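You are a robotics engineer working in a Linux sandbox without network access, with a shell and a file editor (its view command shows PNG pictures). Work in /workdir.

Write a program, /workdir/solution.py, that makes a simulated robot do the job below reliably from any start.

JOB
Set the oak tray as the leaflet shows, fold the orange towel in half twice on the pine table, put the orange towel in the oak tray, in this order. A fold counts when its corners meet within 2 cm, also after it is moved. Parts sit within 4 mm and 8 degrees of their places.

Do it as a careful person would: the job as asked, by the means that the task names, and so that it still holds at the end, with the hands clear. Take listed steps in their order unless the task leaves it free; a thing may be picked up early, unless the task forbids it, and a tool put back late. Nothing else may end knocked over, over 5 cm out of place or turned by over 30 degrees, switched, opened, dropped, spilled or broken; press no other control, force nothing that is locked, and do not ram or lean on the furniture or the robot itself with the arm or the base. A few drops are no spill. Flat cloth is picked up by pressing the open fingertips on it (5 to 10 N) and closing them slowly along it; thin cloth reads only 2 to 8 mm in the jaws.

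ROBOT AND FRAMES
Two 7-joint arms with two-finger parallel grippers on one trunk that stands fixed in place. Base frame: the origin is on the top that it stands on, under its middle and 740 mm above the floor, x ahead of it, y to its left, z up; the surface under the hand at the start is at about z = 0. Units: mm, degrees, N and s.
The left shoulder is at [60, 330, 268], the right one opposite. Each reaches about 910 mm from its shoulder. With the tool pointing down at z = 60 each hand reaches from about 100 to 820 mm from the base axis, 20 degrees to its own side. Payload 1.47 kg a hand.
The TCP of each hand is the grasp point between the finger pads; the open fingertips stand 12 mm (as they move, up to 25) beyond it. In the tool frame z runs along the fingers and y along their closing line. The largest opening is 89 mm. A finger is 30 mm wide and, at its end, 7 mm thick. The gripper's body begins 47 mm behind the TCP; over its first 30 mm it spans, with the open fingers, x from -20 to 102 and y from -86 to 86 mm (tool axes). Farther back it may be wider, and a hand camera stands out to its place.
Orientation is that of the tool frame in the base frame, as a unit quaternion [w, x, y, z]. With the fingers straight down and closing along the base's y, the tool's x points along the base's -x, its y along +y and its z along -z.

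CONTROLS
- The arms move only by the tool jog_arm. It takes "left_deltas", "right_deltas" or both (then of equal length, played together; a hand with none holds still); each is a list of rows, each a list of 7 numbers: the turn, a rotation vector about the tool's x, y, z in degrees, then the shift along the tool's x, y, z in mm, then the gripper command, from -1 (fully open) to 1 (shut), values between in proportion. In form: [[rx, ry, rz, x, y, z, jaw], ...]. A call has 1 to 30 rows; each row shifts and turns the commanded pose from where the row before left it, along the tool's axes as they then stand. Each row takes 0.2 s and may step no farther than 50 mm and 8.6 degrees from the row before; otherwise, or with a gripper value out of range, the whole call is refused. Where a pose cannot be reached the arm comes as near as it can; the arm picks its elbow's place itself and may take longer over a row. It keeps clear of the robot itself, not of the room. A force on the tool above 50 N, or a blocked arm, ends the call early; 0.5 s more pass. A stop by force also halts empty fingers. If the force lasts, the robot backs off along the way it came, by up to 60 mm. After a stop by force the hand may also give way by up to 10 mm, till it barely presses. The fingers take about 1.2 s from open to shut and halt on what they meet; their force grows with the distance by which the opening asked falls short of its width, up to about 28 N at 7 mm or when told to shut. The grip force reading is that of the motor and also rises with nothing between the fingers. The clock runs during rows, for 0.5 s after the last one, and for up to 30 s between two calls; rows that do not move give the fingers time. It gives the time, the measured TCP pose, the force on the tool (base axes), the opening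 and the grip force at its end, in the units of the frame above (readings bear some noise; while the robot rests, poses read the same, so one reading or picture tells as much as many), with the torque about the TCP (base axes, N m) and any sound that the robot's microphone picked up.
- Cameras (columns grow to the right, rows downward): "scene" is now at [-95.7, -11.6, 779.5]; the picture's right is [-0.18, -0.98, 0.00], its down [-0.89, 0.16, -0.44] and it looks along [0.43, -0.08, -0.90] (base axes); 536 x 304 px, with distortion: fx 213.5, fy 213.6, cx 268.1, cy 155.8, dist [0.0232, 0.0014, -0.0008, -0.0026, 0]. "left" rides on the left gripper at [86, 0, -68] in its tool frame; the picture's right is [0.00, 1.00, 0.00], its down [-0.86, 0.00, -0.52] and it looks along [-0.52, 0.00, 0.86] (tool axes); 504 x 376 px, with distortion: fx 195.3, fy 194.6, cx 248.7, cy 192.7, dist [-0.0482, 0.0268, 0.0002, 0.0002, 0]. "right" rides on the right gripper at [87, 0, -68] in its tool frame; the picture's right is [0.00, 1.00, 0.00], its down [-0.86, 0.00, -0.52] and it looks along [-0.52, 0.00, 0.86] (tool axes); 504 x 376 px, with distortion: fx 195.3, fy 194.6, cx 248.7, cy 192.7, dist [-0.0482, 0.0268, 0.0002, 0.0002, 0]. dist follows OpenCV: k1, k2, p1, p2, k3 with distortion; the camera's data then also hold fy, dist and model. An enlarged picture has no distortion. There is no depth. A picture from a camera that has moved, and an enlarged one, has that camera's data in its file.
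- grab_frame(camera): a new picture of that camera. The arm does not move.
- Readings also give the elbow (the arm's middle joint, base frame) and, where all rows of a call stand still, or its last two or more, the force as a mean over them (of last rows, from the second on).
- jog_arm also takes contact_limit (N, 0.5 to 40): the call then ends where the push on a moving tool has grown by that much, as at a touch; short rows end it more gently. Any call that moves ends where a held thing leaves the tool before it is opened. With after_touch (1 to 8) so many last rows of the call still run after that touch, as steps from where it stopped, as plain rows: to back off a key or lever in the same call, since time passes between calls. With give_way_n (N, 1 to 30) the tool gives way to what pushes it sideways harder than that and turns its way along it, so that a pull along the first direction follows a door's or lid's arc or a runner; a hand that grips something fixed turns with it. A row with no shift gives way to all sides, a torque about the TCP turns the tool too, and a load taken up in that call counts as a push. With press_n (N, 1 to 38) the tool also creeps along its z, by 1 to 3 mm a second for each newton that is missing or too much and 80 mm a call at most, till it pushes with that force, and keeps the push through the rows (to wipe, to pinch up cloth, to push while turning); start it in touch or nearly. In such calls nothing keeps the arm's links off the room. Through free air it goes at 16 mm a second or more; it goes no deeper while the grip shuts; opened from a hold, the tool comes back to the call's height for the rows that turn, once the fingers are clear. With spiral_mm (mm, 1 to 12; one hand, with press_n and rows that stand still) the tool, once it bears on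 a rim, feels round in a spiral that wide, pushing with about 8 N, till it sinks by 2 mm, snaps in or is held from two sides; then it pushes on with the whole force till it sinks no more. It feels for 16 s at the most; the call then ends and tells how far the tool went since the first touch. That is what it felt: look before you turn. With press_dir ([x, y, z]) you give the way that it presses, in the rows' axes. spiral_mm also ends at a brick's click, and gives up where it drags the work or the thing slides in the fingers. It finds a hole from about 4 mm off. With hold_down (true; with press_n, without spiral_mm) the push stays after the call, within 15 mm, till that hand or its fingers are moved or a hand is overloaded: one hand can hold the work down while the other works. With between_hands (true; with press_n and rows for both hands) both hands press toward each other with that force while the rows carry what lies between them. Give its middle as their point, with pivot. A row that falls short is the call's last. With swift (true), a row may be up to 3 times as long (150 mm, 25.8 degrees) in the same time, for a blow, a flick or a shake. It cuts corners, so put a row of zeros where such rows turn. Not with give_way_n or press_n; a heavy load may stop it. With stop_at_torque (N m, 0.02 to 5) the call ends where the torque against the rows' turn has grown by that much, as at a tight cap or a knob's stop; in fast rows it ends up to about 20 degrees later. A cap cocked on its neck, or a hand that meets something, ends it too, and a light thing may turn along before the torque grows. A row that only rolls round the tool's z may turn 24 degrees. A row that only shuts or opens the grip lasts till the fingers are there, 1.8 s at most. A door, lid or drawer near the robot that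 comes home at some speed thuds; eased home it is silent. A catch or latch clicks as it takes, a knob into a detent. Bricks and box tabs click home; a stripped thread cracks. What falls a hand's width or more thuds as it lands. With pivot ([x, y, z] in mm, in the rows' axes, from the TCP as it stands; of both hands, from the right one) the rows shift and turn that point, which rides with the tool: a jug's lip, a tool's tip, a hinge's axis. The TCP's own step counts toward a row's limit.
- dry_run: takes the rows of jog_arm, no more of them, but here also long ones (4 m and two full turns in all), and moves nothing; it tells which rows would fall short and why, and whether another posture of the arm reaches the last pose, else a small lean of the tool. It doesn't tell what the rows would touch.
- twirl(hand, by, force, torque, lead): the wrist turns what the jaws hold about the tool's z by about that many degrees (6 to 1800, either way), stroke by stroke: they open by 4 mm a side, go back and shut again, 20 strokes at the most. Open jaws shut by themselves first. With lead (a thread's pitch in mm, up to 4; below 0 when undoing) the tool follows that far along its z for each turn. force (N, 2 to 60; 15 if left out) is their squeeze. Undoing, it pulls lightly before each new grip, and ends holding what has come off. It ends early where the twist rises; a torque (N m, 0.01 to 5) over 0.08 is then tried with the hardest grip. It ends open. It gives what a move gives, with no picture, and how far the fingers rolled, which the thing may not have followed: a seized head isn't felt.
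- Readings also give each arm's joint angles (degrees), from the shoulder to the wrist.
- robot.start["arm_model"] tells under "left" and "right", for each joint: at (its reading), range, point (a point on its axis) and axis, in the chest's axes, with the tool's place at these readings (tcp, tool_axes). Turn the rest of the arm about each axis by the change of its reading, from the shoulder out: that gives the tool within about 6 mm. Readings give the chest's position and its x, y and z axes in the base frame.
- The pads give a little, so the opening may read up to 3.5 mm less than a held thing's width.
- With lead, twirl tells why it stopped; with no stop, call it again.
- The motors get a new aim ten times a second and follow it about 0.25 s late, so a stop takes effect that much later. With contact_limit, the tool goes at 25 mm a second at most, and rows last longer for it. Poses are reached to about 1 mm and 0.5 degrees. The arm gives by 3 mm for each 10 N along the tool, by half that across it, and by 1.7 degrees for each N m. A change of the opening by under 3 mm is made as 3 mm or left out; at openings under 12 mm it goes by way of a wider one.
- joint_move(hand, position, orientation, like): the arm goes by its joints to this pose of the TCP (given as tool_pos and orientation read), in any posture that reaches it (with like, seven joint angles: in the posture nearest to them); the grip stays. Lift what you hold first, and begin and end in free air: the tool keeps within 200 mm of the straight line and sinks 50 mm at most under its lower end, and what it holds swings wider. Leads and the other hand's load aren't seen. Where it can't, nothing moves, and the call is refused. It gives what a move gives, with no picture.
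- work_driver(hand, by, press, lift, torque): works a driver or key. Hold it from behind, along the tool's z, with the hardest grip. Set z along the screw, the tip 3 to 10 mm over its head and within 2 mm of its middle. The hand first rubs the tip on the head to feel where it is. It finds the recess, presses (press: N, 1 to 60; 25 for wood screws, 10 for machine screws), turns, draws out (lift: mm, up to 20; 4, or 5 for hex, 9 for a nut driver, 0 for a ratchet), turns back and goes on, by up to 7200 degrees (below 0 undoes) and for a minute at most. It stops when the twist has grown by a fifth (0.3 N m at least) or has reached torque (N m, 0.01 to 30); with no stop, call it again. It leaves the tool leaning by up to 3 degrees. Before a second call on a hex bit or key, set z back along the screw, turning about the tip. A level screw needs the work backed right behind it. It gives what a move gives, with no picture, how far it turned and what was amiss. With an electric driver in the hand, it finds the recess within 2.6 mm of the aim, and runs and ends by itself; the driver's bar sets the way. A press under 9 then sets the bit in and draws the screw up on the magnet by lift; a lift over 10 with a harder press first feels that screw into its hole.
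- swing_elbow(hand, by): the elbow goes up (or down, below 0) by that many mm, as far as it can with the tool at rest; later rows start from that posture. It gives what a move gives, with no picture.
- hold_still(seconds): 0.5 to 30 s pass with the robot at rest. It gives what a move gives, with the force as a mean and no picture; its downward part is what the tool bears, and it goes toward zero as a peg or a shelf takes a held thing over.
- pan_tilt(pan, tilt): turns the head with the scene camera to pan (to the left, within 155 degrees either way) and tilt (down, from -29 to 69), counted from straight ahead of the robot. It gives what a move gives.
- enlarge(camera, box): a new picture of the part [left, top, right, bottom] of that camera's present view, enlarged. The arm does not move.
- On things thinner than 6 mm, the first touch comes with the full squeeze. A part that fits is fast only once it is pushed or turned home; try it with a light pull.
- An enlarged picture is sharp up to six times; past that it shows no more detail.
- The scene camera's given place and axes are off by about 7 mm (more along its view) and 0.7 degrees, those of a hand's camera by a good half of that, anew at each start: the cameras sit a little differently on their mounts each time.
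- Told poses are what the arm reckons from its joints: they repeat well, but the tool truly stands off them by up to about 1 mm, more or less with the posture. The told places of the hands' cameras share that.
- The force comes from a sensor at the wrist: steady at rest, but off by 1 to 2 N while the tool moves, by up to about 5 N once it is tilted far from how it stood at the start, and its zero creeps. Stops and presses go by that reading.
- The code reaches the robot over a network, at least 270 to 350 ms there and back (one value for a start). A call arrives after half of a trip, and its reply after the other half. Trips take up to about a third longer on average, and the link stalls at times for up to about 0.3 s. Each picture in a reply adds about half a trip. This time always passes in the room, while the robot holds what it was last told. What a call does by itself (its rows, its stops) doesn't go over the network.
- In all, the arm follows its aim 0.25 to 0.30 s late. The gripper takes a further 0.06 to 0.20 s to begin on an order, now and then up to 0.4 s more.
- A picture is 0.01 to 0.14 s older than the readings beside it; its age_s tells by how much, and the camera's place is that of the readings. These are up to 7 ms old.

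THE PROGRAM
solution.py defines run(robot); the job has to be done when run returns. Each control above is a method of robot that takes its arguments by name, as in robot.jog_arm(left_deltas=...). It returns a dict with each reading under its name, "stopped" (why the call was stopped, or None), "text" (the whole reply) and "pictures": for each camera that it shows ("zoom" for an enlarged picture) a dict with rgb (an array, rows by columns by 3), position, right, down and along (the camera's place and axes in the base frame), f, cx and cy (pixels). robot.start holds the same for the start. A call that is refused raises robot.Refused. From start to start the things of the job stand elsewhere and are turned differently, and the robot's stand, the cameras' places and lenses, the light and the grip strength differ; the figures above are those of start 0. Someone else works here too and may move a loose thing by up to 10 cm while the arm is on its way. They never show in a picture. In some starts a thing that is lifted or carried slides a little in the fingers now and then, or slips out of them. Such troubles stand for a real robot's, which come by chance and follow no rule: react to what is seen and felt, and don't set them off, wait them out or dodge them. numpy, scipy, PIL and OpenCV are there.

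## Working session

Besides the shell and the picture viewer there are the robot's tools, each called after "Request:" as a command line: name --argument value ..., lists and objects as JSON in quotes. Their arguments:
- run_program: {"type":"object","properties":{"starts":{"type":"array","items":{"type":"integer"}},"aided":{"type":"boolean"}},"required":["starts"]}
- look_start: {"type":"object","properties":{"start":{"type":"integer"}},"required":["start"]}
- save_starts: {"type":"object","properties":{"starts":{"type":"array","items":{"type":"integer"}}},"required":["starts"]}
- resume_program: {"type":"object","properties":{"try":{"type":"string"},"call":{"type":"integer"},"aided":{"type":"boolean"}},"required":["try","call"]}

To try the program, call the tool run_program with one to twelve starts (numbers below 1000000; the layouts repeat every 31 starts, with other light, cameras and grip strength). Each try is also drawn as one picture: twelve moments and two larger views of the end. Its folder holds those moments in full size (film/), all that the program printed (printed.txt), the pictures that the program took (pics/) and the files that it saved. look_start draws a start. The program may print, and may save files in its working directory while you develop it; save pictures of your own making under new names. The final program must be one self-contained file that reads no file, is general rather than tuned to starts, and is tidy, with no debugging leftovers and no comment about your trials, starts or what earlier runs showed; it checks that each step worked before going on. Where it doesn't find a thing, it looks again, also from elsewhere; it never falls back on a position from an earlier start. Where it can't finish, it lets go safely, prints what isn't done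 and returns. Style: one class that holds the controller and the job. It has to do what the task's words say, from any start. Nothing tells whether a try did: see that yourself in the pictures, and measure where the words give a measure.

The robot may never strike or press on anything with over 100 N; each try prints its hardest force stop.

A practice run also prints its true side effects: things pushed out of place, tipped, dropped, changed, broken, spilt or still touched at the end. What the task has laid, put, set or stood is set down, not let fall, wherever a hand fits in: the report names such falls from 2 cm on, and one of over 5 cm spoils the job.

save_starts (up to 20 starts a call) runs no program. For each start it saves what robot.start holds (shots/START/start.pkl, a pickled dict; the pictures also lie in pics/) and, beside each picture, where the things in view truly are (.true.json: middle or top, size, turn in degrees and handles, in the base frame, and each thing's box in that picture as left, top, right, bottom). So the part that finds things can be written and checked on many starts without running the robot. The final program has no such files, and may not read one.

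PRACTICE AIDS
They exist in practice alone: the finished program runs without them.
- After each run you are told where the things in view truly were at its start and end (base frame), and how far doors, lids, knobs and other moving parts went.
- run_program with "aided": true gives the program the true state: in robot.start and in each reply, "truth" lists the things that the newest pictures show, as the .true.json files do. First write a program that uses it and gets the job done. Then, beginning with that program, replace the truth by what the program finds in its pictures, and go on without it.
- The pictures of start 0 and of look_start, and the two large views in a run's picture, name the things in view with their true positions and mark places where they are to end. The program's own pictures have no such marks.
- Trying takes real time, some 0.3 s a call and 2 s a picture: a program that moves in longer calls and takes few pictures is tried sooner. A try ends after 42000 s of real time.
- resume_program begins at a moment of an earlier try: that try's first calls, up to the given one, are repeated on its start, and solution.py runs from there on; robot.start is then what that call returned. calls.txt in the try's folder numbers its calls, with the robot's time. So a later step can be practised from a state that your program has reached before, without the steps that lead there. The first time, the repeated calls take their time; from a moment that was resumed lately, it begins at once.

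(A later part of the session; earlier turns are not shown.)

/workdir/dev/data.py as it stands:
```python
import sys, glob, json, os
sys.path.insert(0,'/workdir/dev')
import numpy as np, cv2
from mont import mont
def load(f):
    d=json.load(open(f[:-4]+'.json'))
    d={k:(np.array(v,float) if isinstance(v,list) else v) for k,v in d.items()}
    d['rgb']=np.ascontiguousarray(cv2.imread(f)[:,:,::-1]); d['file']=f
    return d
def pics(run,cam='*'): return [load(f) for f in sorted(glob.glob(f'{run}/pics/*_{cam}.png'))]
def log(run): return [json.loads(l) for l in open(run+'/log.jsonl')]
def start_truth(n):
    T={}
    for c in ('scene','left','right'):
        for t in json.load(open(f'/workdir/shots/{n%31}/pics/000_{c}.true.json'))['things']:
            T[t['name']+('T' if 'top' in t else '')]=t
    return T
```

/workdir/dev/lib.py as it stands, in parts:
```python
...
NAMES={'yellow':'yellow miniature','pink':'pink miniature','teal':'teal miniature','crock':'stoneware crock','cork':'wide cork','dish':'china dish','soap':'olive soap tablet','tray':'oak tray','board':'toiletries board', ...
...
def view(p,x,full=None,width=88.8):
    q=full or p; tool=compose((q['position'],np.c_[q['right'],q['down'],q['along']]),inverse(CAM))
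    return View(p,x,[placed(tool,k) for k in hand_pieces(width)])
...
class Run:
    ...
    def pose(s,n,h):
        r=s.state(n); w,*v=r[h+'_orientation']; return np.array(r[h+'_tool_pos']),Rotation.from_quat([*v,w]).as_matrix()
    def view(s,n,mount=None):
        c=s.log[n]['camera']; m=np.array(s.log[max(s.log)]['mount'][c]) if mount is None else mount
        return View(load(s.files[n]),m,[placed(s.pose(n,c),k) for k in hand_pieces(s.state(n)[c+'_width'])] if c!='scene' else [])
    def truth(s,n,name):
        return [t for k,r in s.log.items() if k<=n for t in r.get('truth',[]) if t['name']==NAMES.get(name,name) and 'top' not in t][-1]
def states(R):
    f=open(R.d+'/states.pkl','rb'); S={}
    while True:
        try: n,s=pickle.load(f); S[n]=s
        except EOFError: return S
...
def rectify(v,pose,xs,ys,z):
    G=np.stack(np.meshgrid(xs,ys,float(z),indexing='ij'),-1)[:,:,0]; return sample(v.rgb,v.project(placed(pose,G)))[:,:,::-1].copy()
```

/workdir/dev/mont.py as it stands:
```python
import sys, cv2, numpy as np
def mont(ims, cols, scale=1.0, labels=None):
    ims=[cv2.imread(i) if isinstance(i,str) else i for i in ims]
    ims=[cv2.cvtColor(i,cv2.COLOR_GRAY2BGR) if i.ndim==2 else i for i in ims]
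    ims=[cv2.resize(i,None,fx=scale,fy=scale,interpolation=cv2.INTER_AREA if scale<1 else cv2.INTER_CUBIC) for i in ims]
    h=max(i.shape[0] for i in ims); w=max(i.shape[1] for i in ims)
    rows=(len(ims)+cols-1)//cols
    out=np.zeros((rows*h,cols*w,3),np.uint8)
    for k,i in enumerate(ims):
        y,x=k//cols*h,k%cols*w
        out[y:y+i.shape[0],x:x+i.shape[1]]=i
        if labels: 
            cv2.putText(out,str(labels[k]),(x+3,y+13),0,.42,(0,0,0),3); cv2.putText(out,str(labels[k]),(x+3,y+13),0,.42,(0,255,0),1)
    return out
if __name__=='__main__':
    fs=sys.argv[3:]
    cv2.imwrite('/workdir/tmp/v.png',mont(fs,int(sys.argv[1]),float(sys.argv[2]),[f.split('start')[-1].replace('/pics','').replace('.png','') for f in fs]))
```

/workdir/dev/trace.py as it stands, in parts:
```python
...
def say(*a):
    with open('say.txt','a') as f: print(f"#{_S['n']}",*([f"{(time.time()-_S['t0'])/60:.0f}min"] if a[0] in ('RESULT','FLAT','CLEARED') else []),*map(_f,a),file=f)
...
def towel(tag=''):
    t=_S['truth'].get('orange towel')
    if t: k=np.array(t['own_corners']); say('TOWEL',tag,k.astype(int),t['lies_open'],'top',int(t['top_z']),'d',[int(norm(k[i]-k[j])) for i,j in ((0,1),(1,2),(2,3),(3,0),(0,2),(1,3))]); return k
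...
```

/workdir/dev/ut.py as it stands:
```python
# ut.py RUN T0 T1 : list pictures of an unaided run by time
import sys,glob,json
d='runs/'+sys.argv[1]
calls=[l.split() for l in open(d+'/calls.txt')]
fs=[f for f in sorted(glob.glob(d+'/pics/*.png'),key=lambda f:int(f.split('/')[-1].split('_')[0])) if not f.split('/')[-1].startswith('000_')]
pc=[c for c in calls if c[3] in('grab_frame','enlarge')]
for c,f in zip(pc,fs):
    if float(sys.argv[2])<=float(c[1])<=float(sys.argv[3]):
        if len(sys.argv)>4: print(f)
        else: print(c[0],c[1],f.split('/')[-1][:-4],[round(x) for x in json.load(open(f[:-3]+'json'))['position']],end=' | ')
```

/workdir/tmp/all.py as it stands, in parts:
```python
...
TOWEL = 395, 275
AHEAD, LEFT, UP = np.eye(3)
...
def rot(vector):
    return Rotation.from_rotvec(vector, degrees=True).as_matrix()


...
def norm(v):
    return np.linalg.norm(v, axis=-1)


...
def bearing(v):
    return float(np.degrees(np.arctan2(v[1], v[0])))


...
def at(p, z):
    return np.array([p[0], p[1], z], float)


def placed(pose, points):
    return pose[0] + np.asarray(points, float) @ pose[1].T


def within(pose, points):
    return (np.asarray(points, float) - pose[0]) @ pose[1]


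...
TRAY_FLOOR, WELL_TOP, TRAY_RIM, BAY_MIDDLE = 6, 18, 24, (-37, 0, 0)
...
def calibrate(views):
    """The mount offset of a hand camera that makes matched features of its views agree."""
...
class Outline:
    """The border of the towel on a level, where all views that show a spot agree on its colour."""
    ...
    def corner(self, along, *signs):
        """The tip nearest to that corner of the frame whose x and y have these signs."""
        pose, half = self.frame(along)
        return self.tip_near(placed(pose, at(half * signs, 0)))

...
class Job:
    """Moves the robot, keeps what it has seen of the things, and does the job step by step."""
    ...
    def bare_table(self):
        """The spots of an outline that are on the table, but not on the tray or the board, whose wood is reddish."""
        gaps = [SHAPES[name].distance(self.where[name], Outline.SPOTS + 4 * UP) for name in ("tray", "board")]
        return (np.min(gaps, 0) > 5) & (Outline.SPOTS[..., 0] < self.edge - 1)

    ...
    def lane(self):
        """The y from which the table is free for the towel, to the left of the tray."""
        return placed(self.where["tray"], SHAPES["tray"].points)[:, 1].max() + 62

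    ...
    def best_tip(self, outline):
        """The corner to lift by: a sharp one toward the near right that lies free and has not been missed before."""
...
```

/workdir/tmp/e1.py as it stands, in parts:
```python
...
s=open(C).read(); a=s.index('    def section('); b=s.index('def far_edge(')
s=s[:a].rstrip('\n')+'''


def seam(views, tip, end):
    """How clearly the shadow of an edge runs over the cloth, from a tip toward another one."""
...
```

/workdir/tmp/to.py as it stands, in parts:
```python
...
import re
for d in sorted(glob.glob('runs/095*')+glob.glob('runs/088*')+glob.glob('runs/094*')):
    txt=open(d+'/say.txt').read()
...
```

View /workdir/tmp/v.png

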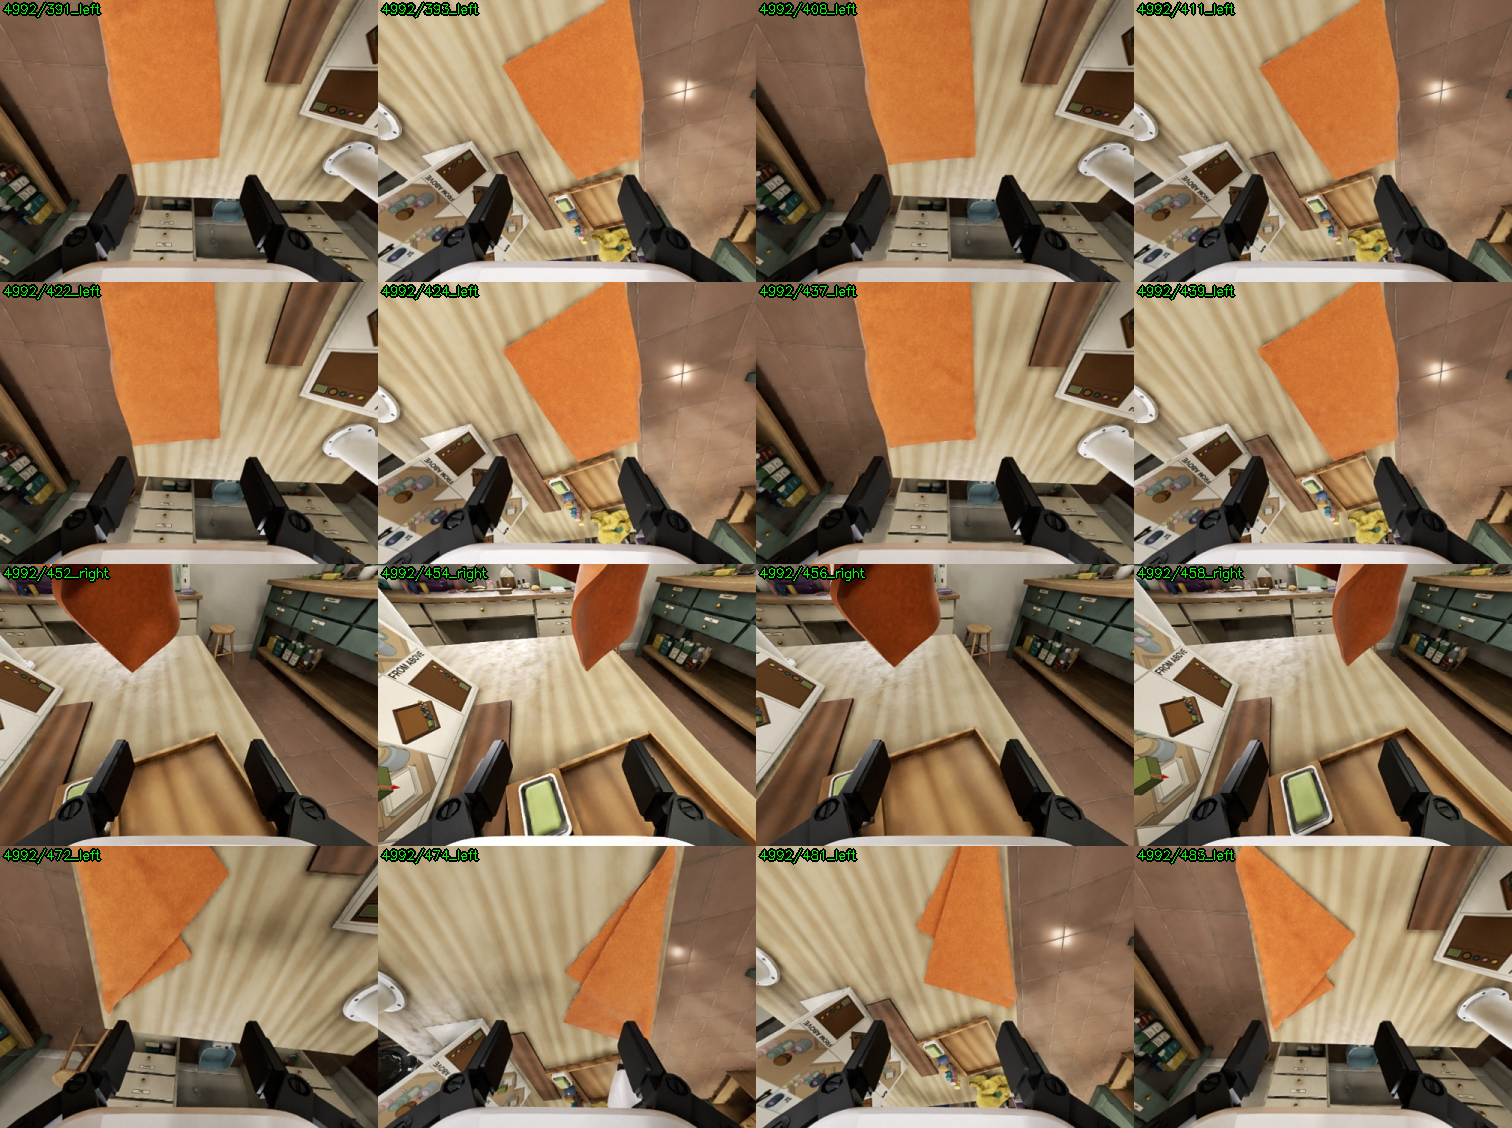

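```bash
cd /workdir; sed -n '340,400p' runs/103_start4992/calls.txt | awk '{printf "%s %s %s| ", $1,$2,substr($4,1,5)}'; cat > tmp/s4.py <<'E'
exec(open("dev/lib.py").read())
import os
P='runs/103_start4992/pics/'
class F2(Fake):
    def __init__(s): s.start=pickle.load(open('/workdir/shots/4992/start.pkl','rb'))
j=Job(F2())
fs=sorted(glob.glob(P+'*_left.png'))
vs=[view(load(f),np.zeros(6)) for f in fs[1:10]]
m=calibrate(vs); print(m)
T={t['name']:t for t in json.load(open('shots/4992/pics/000_scene.true.json'))['things']}
for n in ('tray','board'):
    t=T[NAMES[n]]; j.where[n]=(at(t['centre'],0),rot(UP*t['yaw'])); print(n,t['centre'],t['yaw'],t['size'])
j.edge=740; print('lane',j.lane())
ims=[]
for a,b in ((391,393),(408,411),(422,424),(437,439)):
    v2=[view(load(P+f'{n}_left.png'),m) for n in (a,b)]
    o=Outline(v2,4,j.bare_table())
    tips = [o.corner(90, *signs) for signs in ((-1, 1), (1, 1), (1, -1), (-1, -1))]
    print(a,[(t[0][:2].round().tolist(),round(t[2])) for t in tips],o.area/np.prod(TOWEL),j.best_tip(o))
    xs,ys=np.arange(800,280,-1.5),np.arange(420,-400,-1.5)
    im=rectify(v2[1],(np.zeros(3),np.eye(3)),xs,ys,4)
    for q in o.points: cv2.circle(im,(int((420-q[1])/1.5),int((800-q[0])/1.5)),0,(255,0,0),-1)
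    ims.append(im)
cv2.imwrite('tmp/v.png',np.vstack([np.hstack(ims[:2]),np.hstack(ims[2:])]))
E
echo; python3 tmp/s4.py
```

```text
340 671.3 jog_a| 341 672.4 jog_a| 342 676.7 jog_a| 343 683.4 jog_a| 344 685.3 jog_a| 345 687.1 jog_a| 346 690.7 jog_a| 347 693.0 jog_a| 348 693.5 grab_| 349 698.7 jog_a| 350 699.0 grab_| 351 702.6 joint| 352 703.6 jog_a| 353 707.5 jog_a| 354 709.0 jog_a| 355 721.7 jog_a| 356 722.8 jog_a| 357 724.1 jog_a| 358 726.0 jog_a| 359 727.7 jog_a| 360 731.4 jog_a| 361 733.3 jog_a| 362 735.0 jog_a| 363 737.4 jog_a| 364 737.7 grab_| 365 742.8 jog_a| 366 743.1 grab_| 367 746.4 joint| 368 748.7 joint| 369 750.7 joint| 370 752.2 joint| 371 754.6 jog_a| 372 756.3 jog_a| 373 757.6 jog_a| 374 759.3 jog_a| 375 763.4 jog_a| 376 766.0 jog_a| 377 766.3 grab_| 378 771.6 jog_a| 379 772.0 grab_| 380 776.5 jog_a| 381 780.0 joint| 382 781.6 jog_a| 383 783.2 jog_a| 384 789.4 jog_a| 385 790.5 jog_a| 386 791.6 jog_a| 387 794.3 jog_a| 388 796.0 jog_a| 389 798.9 jog_a| 390 801.2 jog_a| 391 801.6 grab_| 392 806.7 jog_a| 393 807.0 grab_| 394 810.9 joint| 395 812.6 jog_a| 396 814.1 jog_a| 397 823.6 jog_a| 398 824.7 jog_a| 399 827.2 jog_a| 400 828.5 jog_a| 
[-0.2 -2.4 -4.5 -0.3 -0.3 -0.3]Traceback (most recent call last):
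  File "/workdir/tmp/s4.py", line 12, in <module>
    t=T[NAMES[n]]; j.where[n]=(at(t['centre'],0),rot(UP*t['yaw'])); print(n,t['centre'],t['yaw'],t['size'])
                                  ~^^^^^^^^^^
KeyError: 'centre'
```

View /workdir/tmp/v.png

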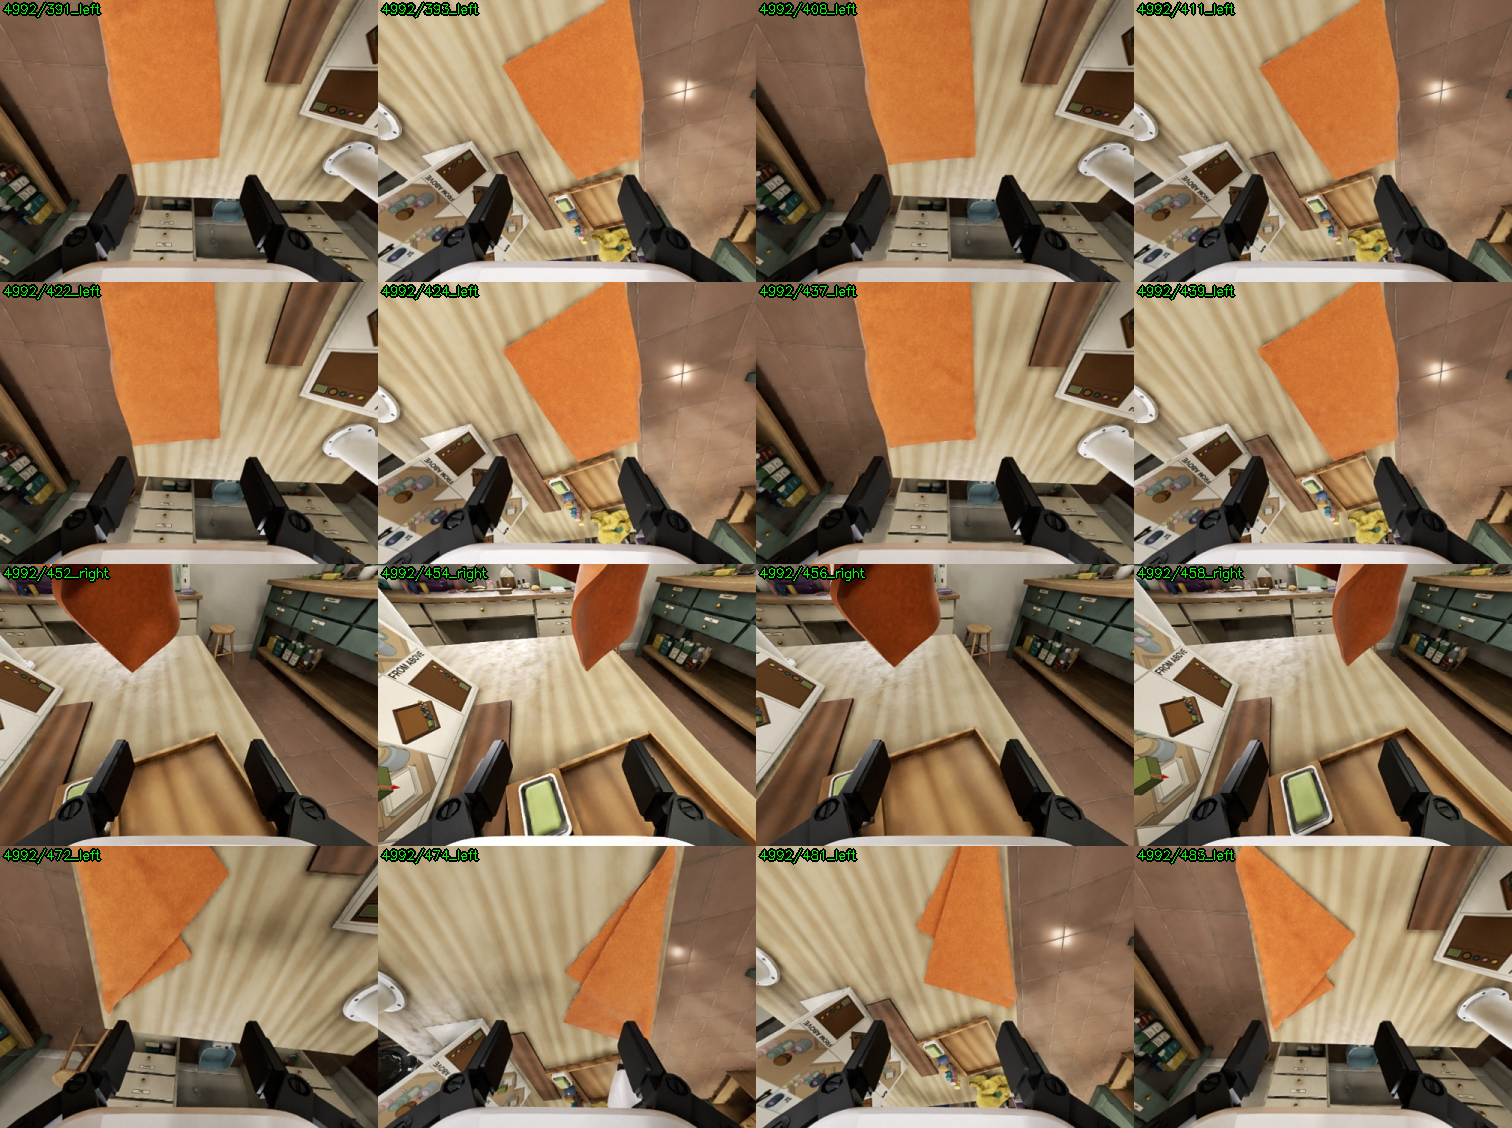

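```bash
cd /workdir; rm tmp/v.png; sed -i "s/\['things'\]}/['things'] if 'centre' in t}/" tmp/s4.py; python3 tmp/s4.py
```

```text
[-0.2 -2.4 -4.5 -0.3 -0.3 -0.3]
tray [559.0, -214.0, 12.0] -173.0 [270.0, 280.0, 24.0]
board [345.0, -100.0, 4.0] 90.0 [440.0, 85.0, 8.0]
lane 3.4088225894800246
391 [([537.0, -48.0], 101), ([462.0, 338.0], 96), ([736.0, 383.0], 84), ([737.0, -15.0], 95)] 0.9067940161104718 (array([462.2, 338.3,   0. ]), -35.52176312924964, np.float64(96.43319865289587))
408 [([540.0, -50.0], 103), ([462.0, 335.0], 93), ([729.0, 386.0], 85), ([737.0, -15.0], 99)] 0.8945316455696203 (array([461.7, 335.4,   0. ]), -34.736930408339866, np.float64(92.98905268060271))
422 [([538.0, -46.0], 105), ([461.0, 335.0], 94), ([728.0, 382.0], 88), ([737.0, -12.0], 98)] 0.888897583429229 (array([460.9, 334.8,   0. ]), -35.36402453282179, np.float64(93.95480440882635))
437 [([536.0, -48.0], 103), ([460.0, 335.0], 91), ([726.0, 389.0], 85), ([737.0, -15.0], 96)] 0.8916524741081703 (array([460.2, 335.4,   0. ]), -34.96494176238937, np.float64(91.30420526546787))
```

View /workdir/tmp/v.png

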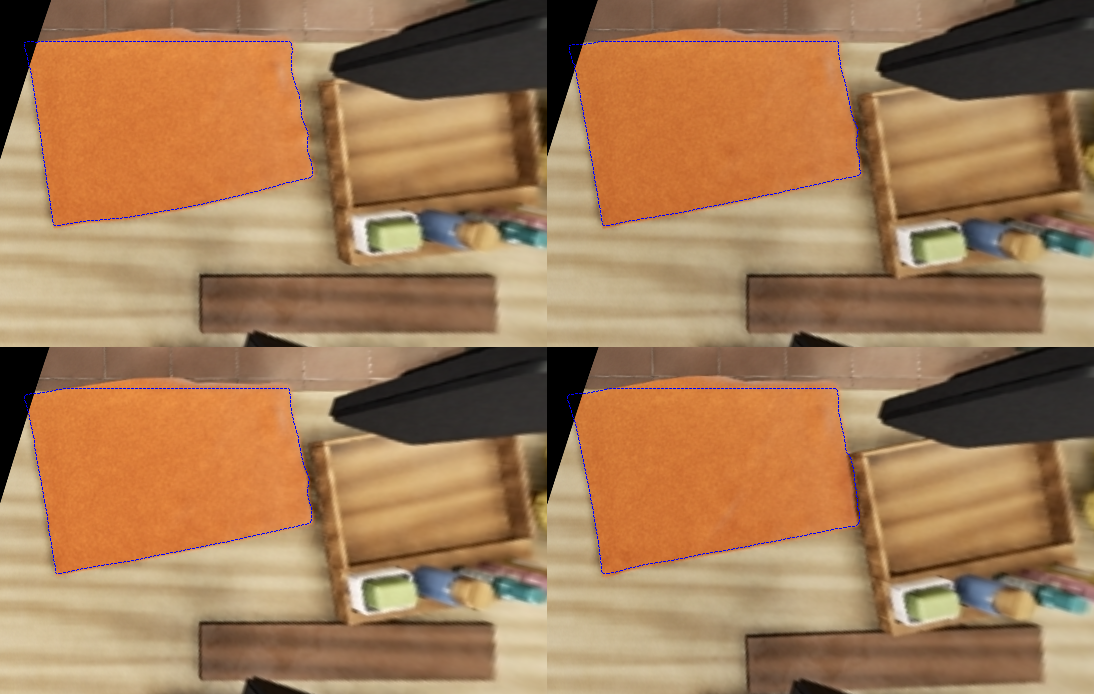

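```bash
cd /workdir; python3 dev/ut.py 103_start4992 520 700; echo; sed -n '318,348p' runs/103_start4992/calls.txt | awk '{printf "%s %s %s| ", $1,$2,substr($4,1,5)}';  python3 dev/mont.py 4 0.7 $(python3 dev/ut.py 103_start4992 520 700 f | grep left | tail -8)
```

```text
293 560.7 332_left [546, 206, 298] | 295 566.3 334_left [552, 421, 298] | 302 578.2 342_left [600, 309, 367] | 304 583.8 344_left [570, 82, 367] | 313 612.7 354_right [557, -183, 253] | 315 615.6 356_right [455, -166, 252] | 317 618.5 358_right [598, -180, 265] | 319 621.4 360_right [495, -160, 266] | 332 649.0 374_left [544, 185, 298] | 334 654.6 376_left [555, 399, 297] | 348 693.5 391_left [569, 82, 367] | 350 699.0 393_left [601, 309, 367] | 
318 621.0 jog_a| 319 621.4 grab_| 320 624.5 jog_a| 321 626.8 jog_a| 322 630.5 jog_a| 323 632.1 joint| 324 633.2 jog_a| 325 634.3 jog_a| 326 639.2 jog_a| 327 641.1 jog_a| 328 643.0 jog_a| 329 644.6 jog_a| 330 646.5 jog_a| 331 648.7 jog_a| 332 649.0 grab_| 333 654.3 jog_a| 334 654.6 grab_| 335 658.5 jog_a| 336 660.0 jog_a| 337 665.6 jog_a| 338 666.6 jog_a| 339 667.9 jog_a| 340 671.3 jog_a| 341 672.4 jog_a| 342 676.7 jog_a| 343 683.4 jog_a| 344 685.3 jog_a| 345 687.1 jog_a| 346 690.7 jog_a| 347 693.0 jog_a| 348 693.5 grab_| 
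```

View /workdir/tmp/v.png

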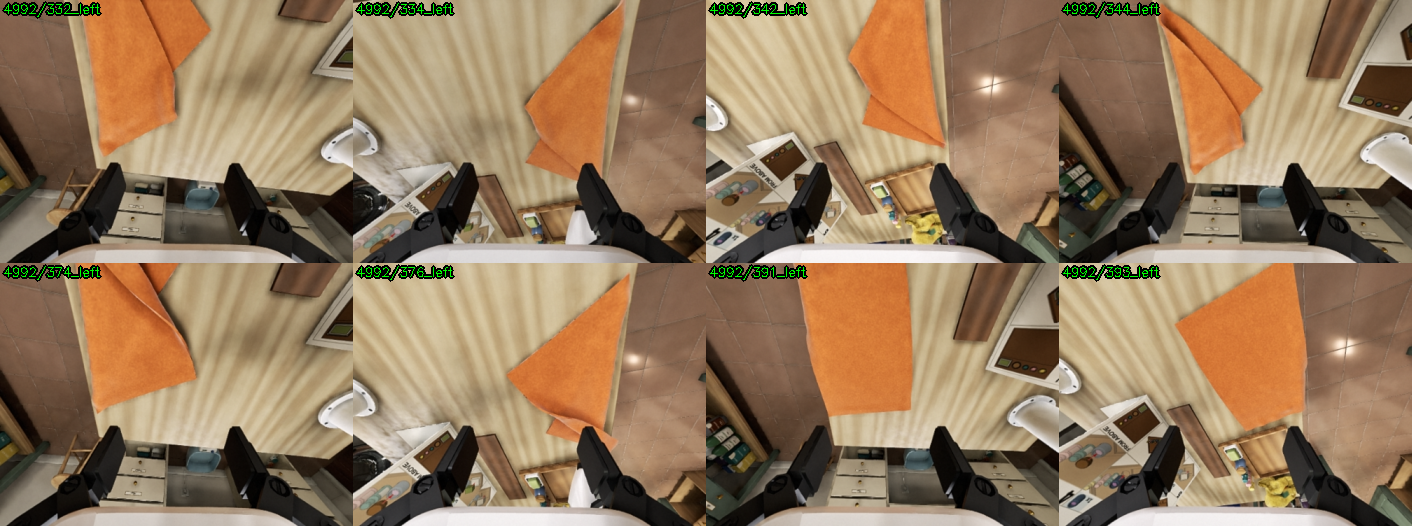

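```bash
cd /workdir; cp -r src tmp/src_103
cat dev/ed.py; ls tmp/*.py | tail -40 | tr '\n' ' '; grep -l stagger tmp/*.py; grep -h "RESULT \(stagger\|end\)" runs/102*/say.txt | cut -c1-140
```

```text
def sub(f,a,b):
    s=open(f).read(); assert s.count(a)==1,(f,a,s.count(a)); open(f,'w').write(s.replace(a,b))
import re
def method(f,name,new):
    s=open(f).read(); m=re.search(r'^( *)def '+name+r'\(.*?(?=^\1def |^\1# ---|^class |^def |^# ---|\Z)',s,re.S|re.M); assert m,name
    tail=re.search(r'\n*$',m[0])[0]
    open(f,'w').write(s[:m.start()]+(new.strip('\n')+tail if new else '')+s[m.end():])
tmp/r33.py tmp/r4.py tmp/r40.py tmp/r41.py tmp/r42.py tmp/r43.py tmp/r44.py tmp/r45.py tmp/r46.py tmp/r47.py tmp/r48.py tmp/r49.py tmp/r5.py tmp/r50.py tmp/r51.py tmp/r52.py tmp/r53.py tmp/r6.py tmp/r7.py tmp/r8.py tmp/r9.py tmp/s1.py tmp/s2.py tmp/s3.py tmp/s4.py tmp/sim.py tmp/smoke.py tmp/t1.py tmp/t2.py tmp/t3.py tmp/t4.py tmp/t5.py tmp/t6.py tmp/t7.py tmp/t8.py tmp/t9.py tmp/to.py tmp/wedge.py tmp/wedge2.py tmp/z.py tmp/all.py
tmp/wedge2.py
#352 19min RESULT stagger 17 [[4,1],[2,8],[2,-9]] 3D 22.6 17.2
#369 21min RESULT end 16 [[-5,-1],[2,-4],[-14,-2]] 3D 20.5 [200,136] 254
#661 49min RESULT stagger 9 [[4,-2],[4,5],[4,-4]] 3D 24.8 9.7
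#679 51min RESULT end 10 [[-5,0],[5,-3],[-4,-6]] 3D 18.0 [196,134] 250
#449 27min RESULT stagger 17 [[4,-3],[-11,5],[-2,-7]] 3D 33 13.7
#466 29min RESULT end 16 [[-3,0],[9,11],[-5,7]] 3D 26.2 [198,134] 252
#420 25min RESULT stagger 15 [[1,-2],[-3,6],[-3,-9]] 3D 22.0 15.2
#437 27min RESULT end 14 [[-2,0],[9,-2],[-5,-5]] 3D 19.3 [199,133] 254
#385 23min RESULT stagger 13 [[1,-4],[-4,4],[-1,-9]] 3D 24.7 13.2
#403 25min RESULT end 10 [[-8,0],[1,1],[-9,1]] 3D 20.0 [196,135] 251
#408 26min RESULT stagger 10 [[4,-3],[-4,3],[3,-5]] 3D 23.5 10.2
#426 28min RESULT end 12 [[-4,1],[6,7],[-5,1]] 3D 20.2 [194,133] 250
#350 20min RESULT stagger 15 [[4,0],[0,7],[1,-8]] 3D 28.9 15.2
#367 22min RESULT end 13 [[-2,-1],[6,0],[-7,1]] 3D 19.9 [197,137] 250
#437 26min RESULT stagger 26 [[2,-2],[-17,17],[-5,-1]] 3D 36 21.2
#764 55min RESULT stagger 15 [[5,3],[7,13],[5,-2]] 3D 34 16.7
#781 57min RESULT end 18 [[-1,-4],[11,0],[-7,4]] 3D 22.0 [203,142] 262
#366 21min RESULT stagger 18 [[4,0],[-5,7],[-3,-11]] 3D 24.6 18.2
#384 23min RESULT end 16 [[-5,-3],[2,3],[-14,1]] 3D 20.3 [202,137] 257
#465 29min RESULT stagger 21 [[5,3],[1,13],[-2,-8]] 3D 27.3 19.2
#758 56min RESULT stagger 19 [[6,4],[-3,10],[-5,-9]] 3D 22.6 20.7
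#962 75min RESULT stagger 11 [[2,0],[-3,5],[4,-4]] 3D 21.8 10.2
#980 77min RESULT end 13 [[-2,3],[7,6],[-5,1]] 3D 20.2 [196,136] 258
```

```bash
cd /workdir; grep -n "_corners" dev/trace.py | head -3; grep -A3 "def _corners" dev/trace.py; cat > tmp/s5.py <<'E'
exec(open("dev/lib.py").read())
import re,os
D=[]
for d in sorted(glob.glob('runs/088*')+glob.glob('runs/095*')+glob.glob('runs/102*')):
    if not os.path.exists(d+'/say.txt'): continue
    R=Run(d)
    for l in open(d+'/say.txt'):
        m=re.match(r'#(\d+) \d+min RESULT end (\d+)',l)
        if not m: continue
        n=int(m[1]); ns=[k for k in R.files if k<=n][-2:]
        t=R.truth(n,'orange towel'); k=np.array(t['corners'],float)
        D.append((d[5:],[R.view(q) for q in ns],k,states(R)[ns[-1]]['where']['tray']))
pickle.dump([(a,[(v.rgb,v.pose,v.focal,v.middle,v.dist,v.clear) for v in vs],k,t) for a,vs,k,t in D],open('tmp/bay.pkl','wb'))
ims=[]
for d,vs,k,tray in D:
    c=k.mean(0); al=min(bearing(tray[1][:,0])+np.array([180,0]),key=lambda a:norm((placed(tray,BAY_MIDDLE)+rot(UP*a)@[52,-68,0]-c)[:2]))
    F=(at(placed(tray,BAY_MIDDLE)+rot(UP*al)@[52,-68,0],0),rot(UP*al)); q=within(F,k); q=q[np.argsort(q[:,2])]
    sp=max(norm((a-b)[:2]) for a in k for b in k)
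    print(d,round(sp,1),q.round().astype(int).tolist(),[within(F,v.pose[0])[:2].round().tolist() for v in vs])
    row=[]
    for v in sorted(vs,key=lambda v:within(F,v.pose[0])[1]):
        im=rectify(v,F,np.arange(50,-70,-1.),np.arange(60,-60,-1.),26); row.append(im)
    im=np.hstack(row); cv2.putText(im,f'{d[-3:]} {sp:.0f}',(2,115),0,.4,(0,0,0),1); ims.append(im)
while len(ims)%6: ims.append(0*ims[0])
cv2.imwrite('tmp/v.png',np.vstack([np.hstack(ims[i:i+6]) for i in range(0,len(ims),6)]))
E
python3 tmp/s5.py
```

```text
21:    if t: k=np.array(t['own_corners']); say('TOWEL',tag,k.astype(int),t['lies_open'],'top',int(t['top_z']),'d',[int(norm(k[i]-k[j])) for i,j in ((0,1),(1,2),(2,3),(3,0),(0,2),(1,3))]); return k
94:def _corners():
95:    t=_S['truth'].get('orange towel'); return np.array(t['own_corners']) if t else np.zeros((4,3))
def _corners():
    t=_S['truth'].get('orange towel'); return np.array(t['own_corners']) if t else np.zeros((4,3))
_oi=Outline.__init__
def _o(self,views,height,*a,**k):
088_start310 242.3 [[34, 149, 9], [-124, -23, 13], [-107, 174, 18], [8, -39, 23]] [[-150.0, 31.0], [53.0, 69.0]]
088_start311 239.6 [[22, 160, 9], [-121, -28, 16], [14, -35, 16], [-108, 171, 19]] [[-71.0, -40.0], [-71.0, 176.0]]
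088_start312 241.9 [[-130, -26, 9], [16, -39, 16], [16, 160, 16], [-119, 161, 19]] [[52.0, 91.0], [-158.0, 81.0]]
088_start313 242.2 [[31, 152, 9], [-124, -27, 16], [9, -35, 18], [-116, 172, 18]] [[-61.0, -40.0], [-82.0, 172.0]]
088_start313 242.2 [[31, 152, 9], [-124, -27, 16], [9, -35, 18], [-116, 172, 18]] [[-80.0, 172.0], [-61.0, -39.0]]
088_start314 237.7 [[-106, 177, 13], [19, -25, 14], [25, 154, 23], [-118, -31, 23]] [[-157.0, 40.0], [56.0, 60.0]]
088_start318 240.7 [[-115, -32, 20], [22, -29, 21], [-107, 174, 24], [22, 156, 35]] [[-155.0, 22.0], [60.0, 78.0]]
088_start323 241.6 [[26, 159, 9], [-114, -31, 19], [-114, 174, 20], [20, -27, 25]] [[-155.0, 51.0], [51.0, 48.0]]
088_start335 241.6 [[26, 163, 9], [-114, -28, 14], [-119, 172, 18], [19, -26, 26]] [[-156.0, 41.0], [55.0, 57.0]]
088_start337 239.3 [[31, 160, 9], [-106, 178, 19], [-116, -25, 19], [18, -27, 24]] [[-153.0, 24.0], [57.0, 75.0]]
088_start340 241.9 [[22, 165, 9], [-115, -28, 17], [19, -26, 19], [-120, 172, 19]] [[-153.0, 39.0], [52.0, 62.0]]
095_start623 241.0 [[24, 160, 9], [-119, -27, 15], [-113, 176, 19], [15, -29, 24]] [[-61.0, -41.0], [-81.0, 174.0]]
095_start627 240.1 [[-129, -33, 9], [10, 160, 16], [-125, 161, 17], [6, -41, 20]] [[51.0, 101.0], [-159.0, 72.0]]
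095_start632 241.7 [[25, 163, 13], [-115, -27, 19], [20, -25, 22], [-110, 178, 22]] [[-155.0, 33.0], [56.0, 66.0]]
095_start638 240.5 [[-104, 176, 17], [19, -31, 21], [-117, -31, 22], [27, 154, 28]] [[-155.0, 44.0], [53.0, 55.0]]
095_start639 236.2 [[25, 162, 9], [12, -31, 14], [-108, 172, 14], [-123, -21, 16]] [[-150.0, 39.0], [50.0, 62.0]]
095_start640 240.2 [[-129, -31, 11], [9, 161, 18], [0, -47, 19], [-126, 157, 21]] [[48.0, 104.0], [-157.0, 68.0]]
095_start641 240.1 [[-124, -39, 9], [-124, 156, 17], [11, 157, 17], [10, -44, 19]] [[48.0, 105.0], [-158.0, 67.0]]
095_start642 241.1 [[-132, -29, 9], [-119, 163, 17], [15, 156, 19], [6, -43, 20]] [[47.0, 105.0], [-157.0, 67.0]]
095_start643 240.2 [[28, 157, 9], [-106, 173, 14], [11, -36, 15], [-123, -22, 19]] [[-160.0, 55.0], [54.0, 43.0]]
095_start644 241.2 [[-126, -31, 9], [11, 161, 16], [-124, 160, 18], [11, -40, 19]] [[47.0, 101.0], [-155.0, 70.0]]
102_start314 240.9 [[31, 158, 9], [-116, -26, 16], [-104, 177, 18], [18, -31, 22]] [[-156.0, 39.0], [56.0, 59.0]]
102_start626 240.8 [[-131, -30, 9], [-119, 162, 16], [16, 157, 16], [10, -41, 19]] [[50.0, 100.0], [-158.0, 74.0]]
102_start630 237.4 [[25, 159, 9], [-109, 172, 14], [-124, -23, 16], [12, -32, 18]] [[-152.0, 37.0], [51.0, 63.0]]
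102_start632 241.2 [[-128, -29, 9], [16, 157, 17], [-118, 162, 19], [11, -42, 20]] [[51.0, 103.0], [-161.0, 71.0]]
102_start636 238.0 [[25, 162, 9], [-109, 172, 14], [-118, -24, 18], [16, -31, 19]] [[-156.0, 50.0], [52.0, 49.0]]
102_start637 240.7 [[29, 153, 9], [2, -38, 14], [-131, -20, 17], [-104, 178, 20]] [[-157.0, 35.0], [56.0, 62.0]]
102_start638 237.4 [[-124, -35, 9], [12, 158, 17], [-122, 158, 17], [8, -41, 19]] [[51.0, 92.0], [-156.0, 80.0]]
102_start640 238.4 [[-122, 160, 12], [-125, -33, 14], [13, -37, 14], [13, 159, 15]] [[48.0, 105.0], [-158.0, 69.0]]
102_start646 239.8 [[-124, -31, 9], [4, -43, 18], [10, 161, 19], [-125, 159, 24]] [[51.0, 78.0], [-153.0, 94.0]]
102_start648 240.3 [[-133, -23, 9], [-113, 168, 15], [20, 155, 17], [2, -43, 20]] [[56.0, 95.0], [-161.0, 80.0]]
```

View /workdir/tmp/v.png

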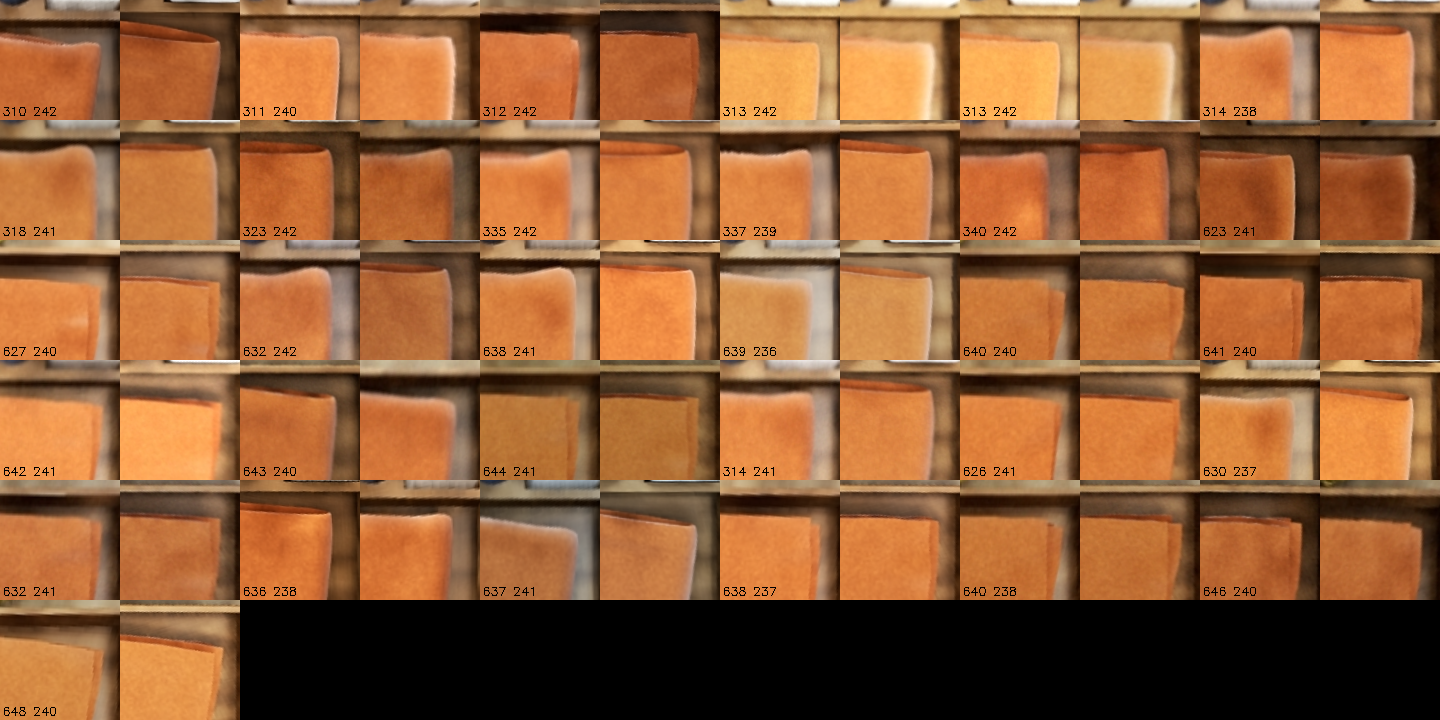

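```bash
cd /workdir; sed -i "s/t\['corners'\]/t['own_corners']/; s/,\[within(F,v.pose\[0\])\[:2\].round().tolist() for v in vs\])/)/; s/np.arange(50,-70,-1.),np.arange(60,-60,-1.)/np.arange(30,-30,-.5),np.arange(0,-60,-.5)/" tmp/s5.py; python3 tmp/s5.py
```

```text
088_start310 13.0 [[-5, -28, 9], [-7, -32, 15], [3, -38, 18], [-3, -27, 26]]
088_start311 13.3 [[8, -27, 9], [9, -30, 14], [4, -35, 19], [3, -22, 29]]
088_start312 15.0 [[5, -34, 9], [4, -39, 14], [16, -39, 16], [13, -27, 28]]
088_start313 15.3 [[-1, -31, 9], [-3, -34, 16], [12, -36, 18], [5, -25, 26]]
088_start313 15.3 [[-1, -31, 9], [-3, -34, 16], [12, -36, 18], [5, -25, 26]]
088_start314 20.2 [[5, -23, 9], [2, -41, 13], [9, -22, 14], [7, -24, 25]]
088_start318 20.6 [[-2, -24, 9], [3, -23, 17], [3, -38, 24], [8, -18, 28]]
088_start323 16.5 [[3, -24, 9], [4, -27, 14], [10, -38, 20], [7, -22, 29]]
088_start335 14.4 [[4, -28, 9], [1, -33, 14], [15, -36, 18], [12, -23, 25]]
088_start337 14.6 [[1, -29, 9], [0, -32, 14], [2, -42, 19], [5, -28, 28]]
088_start340 13.4 [[8, -30, 9], [7, -33, 14], [16, -36, 19], [10, -24, 29]]
095_start623 16.0 [[5, -28, 9], [6, -30, 14], [9, -40, 19], [7, -24, 29]]
095_start627 15.3 [[5, -32, 9], [5, -36, 14], [6, -41, 20], [3, -26, 30]]
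095_start632 20.1 [[5, -29, 9], [8, -29, 14], [6, -42, 22], [8, -22, 28]]
095_start638 18.4 [[9, -25, 10], [10, -25, 16], [0, -40, 17], [6, -23, 26]]
095_start639 13.2 [[5, -35, 9], [4, -36, 14], [-2, -41, 19], [-4, -28, 29]]
095_start640 22.1 [[7, -33, 9], [7, -33, 15], [0, -47, 19], [5, -26, 27]]
095_start641 15.1 [[10, -36, 9], [10, -38, 14], [10, -44, 19], [7, -29, 30]]
095_start642 13.6 [[4, -39, 9], [3, -41, 14], [6, -43, 20], [2, -30, 30]]
095_start643 17.5 [[1, -32, 9], [2, -37, 14], [-5, -40, 19], [-12, -26, 30]]
095_start644 17.0 [[6, -31, 9], [9, -35, 14], [11, -40, 19], [9, -23, 29]]
102_start314 16.1 [[-2, -27, 9], [-1, -32, 14], [0, -41, 18], [2, -25, 29]]
102_start626 10.4 [[4, -37, 9], [4, -42, 14], [10, -41, 19], [7, -32, 26]]
102_start630 16.3 [[5, -33, 9], [5, -36, 14], [-2, -38, 20], [-6, -24, 31]]
102_start632 14.3 [[6, -37, 9], [6, -39, 14], [11, -42, 20], [8, -28, 26]]
102_start636 10.0 [[5, -28, 9], [5, -36, 14], [4, -37, 20], [4, -27, 29]]
102_start637 12.5 [[2, -37, 9], [0, -41, 15], [0, -42, 20], [-5, -31, 27]]
102_start638 13.0 [[9, -34, 9], [10, -36, 14], [8, -41, 19], [10, -28, 28]]
102_start640 18.4 [[9, -36, 9], [13, -37, 14], [5, -43, 20], [8, -25, 28]]
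102_start646 16.1 [[6, -29, 9], [9, -34, 14], [4, -43, 18], [4, -27, 29]]
102_start648 13.0 [[3, -38, 9], [0, -40, 14], [2, -43, 20], [-3, -31, 27]]
```

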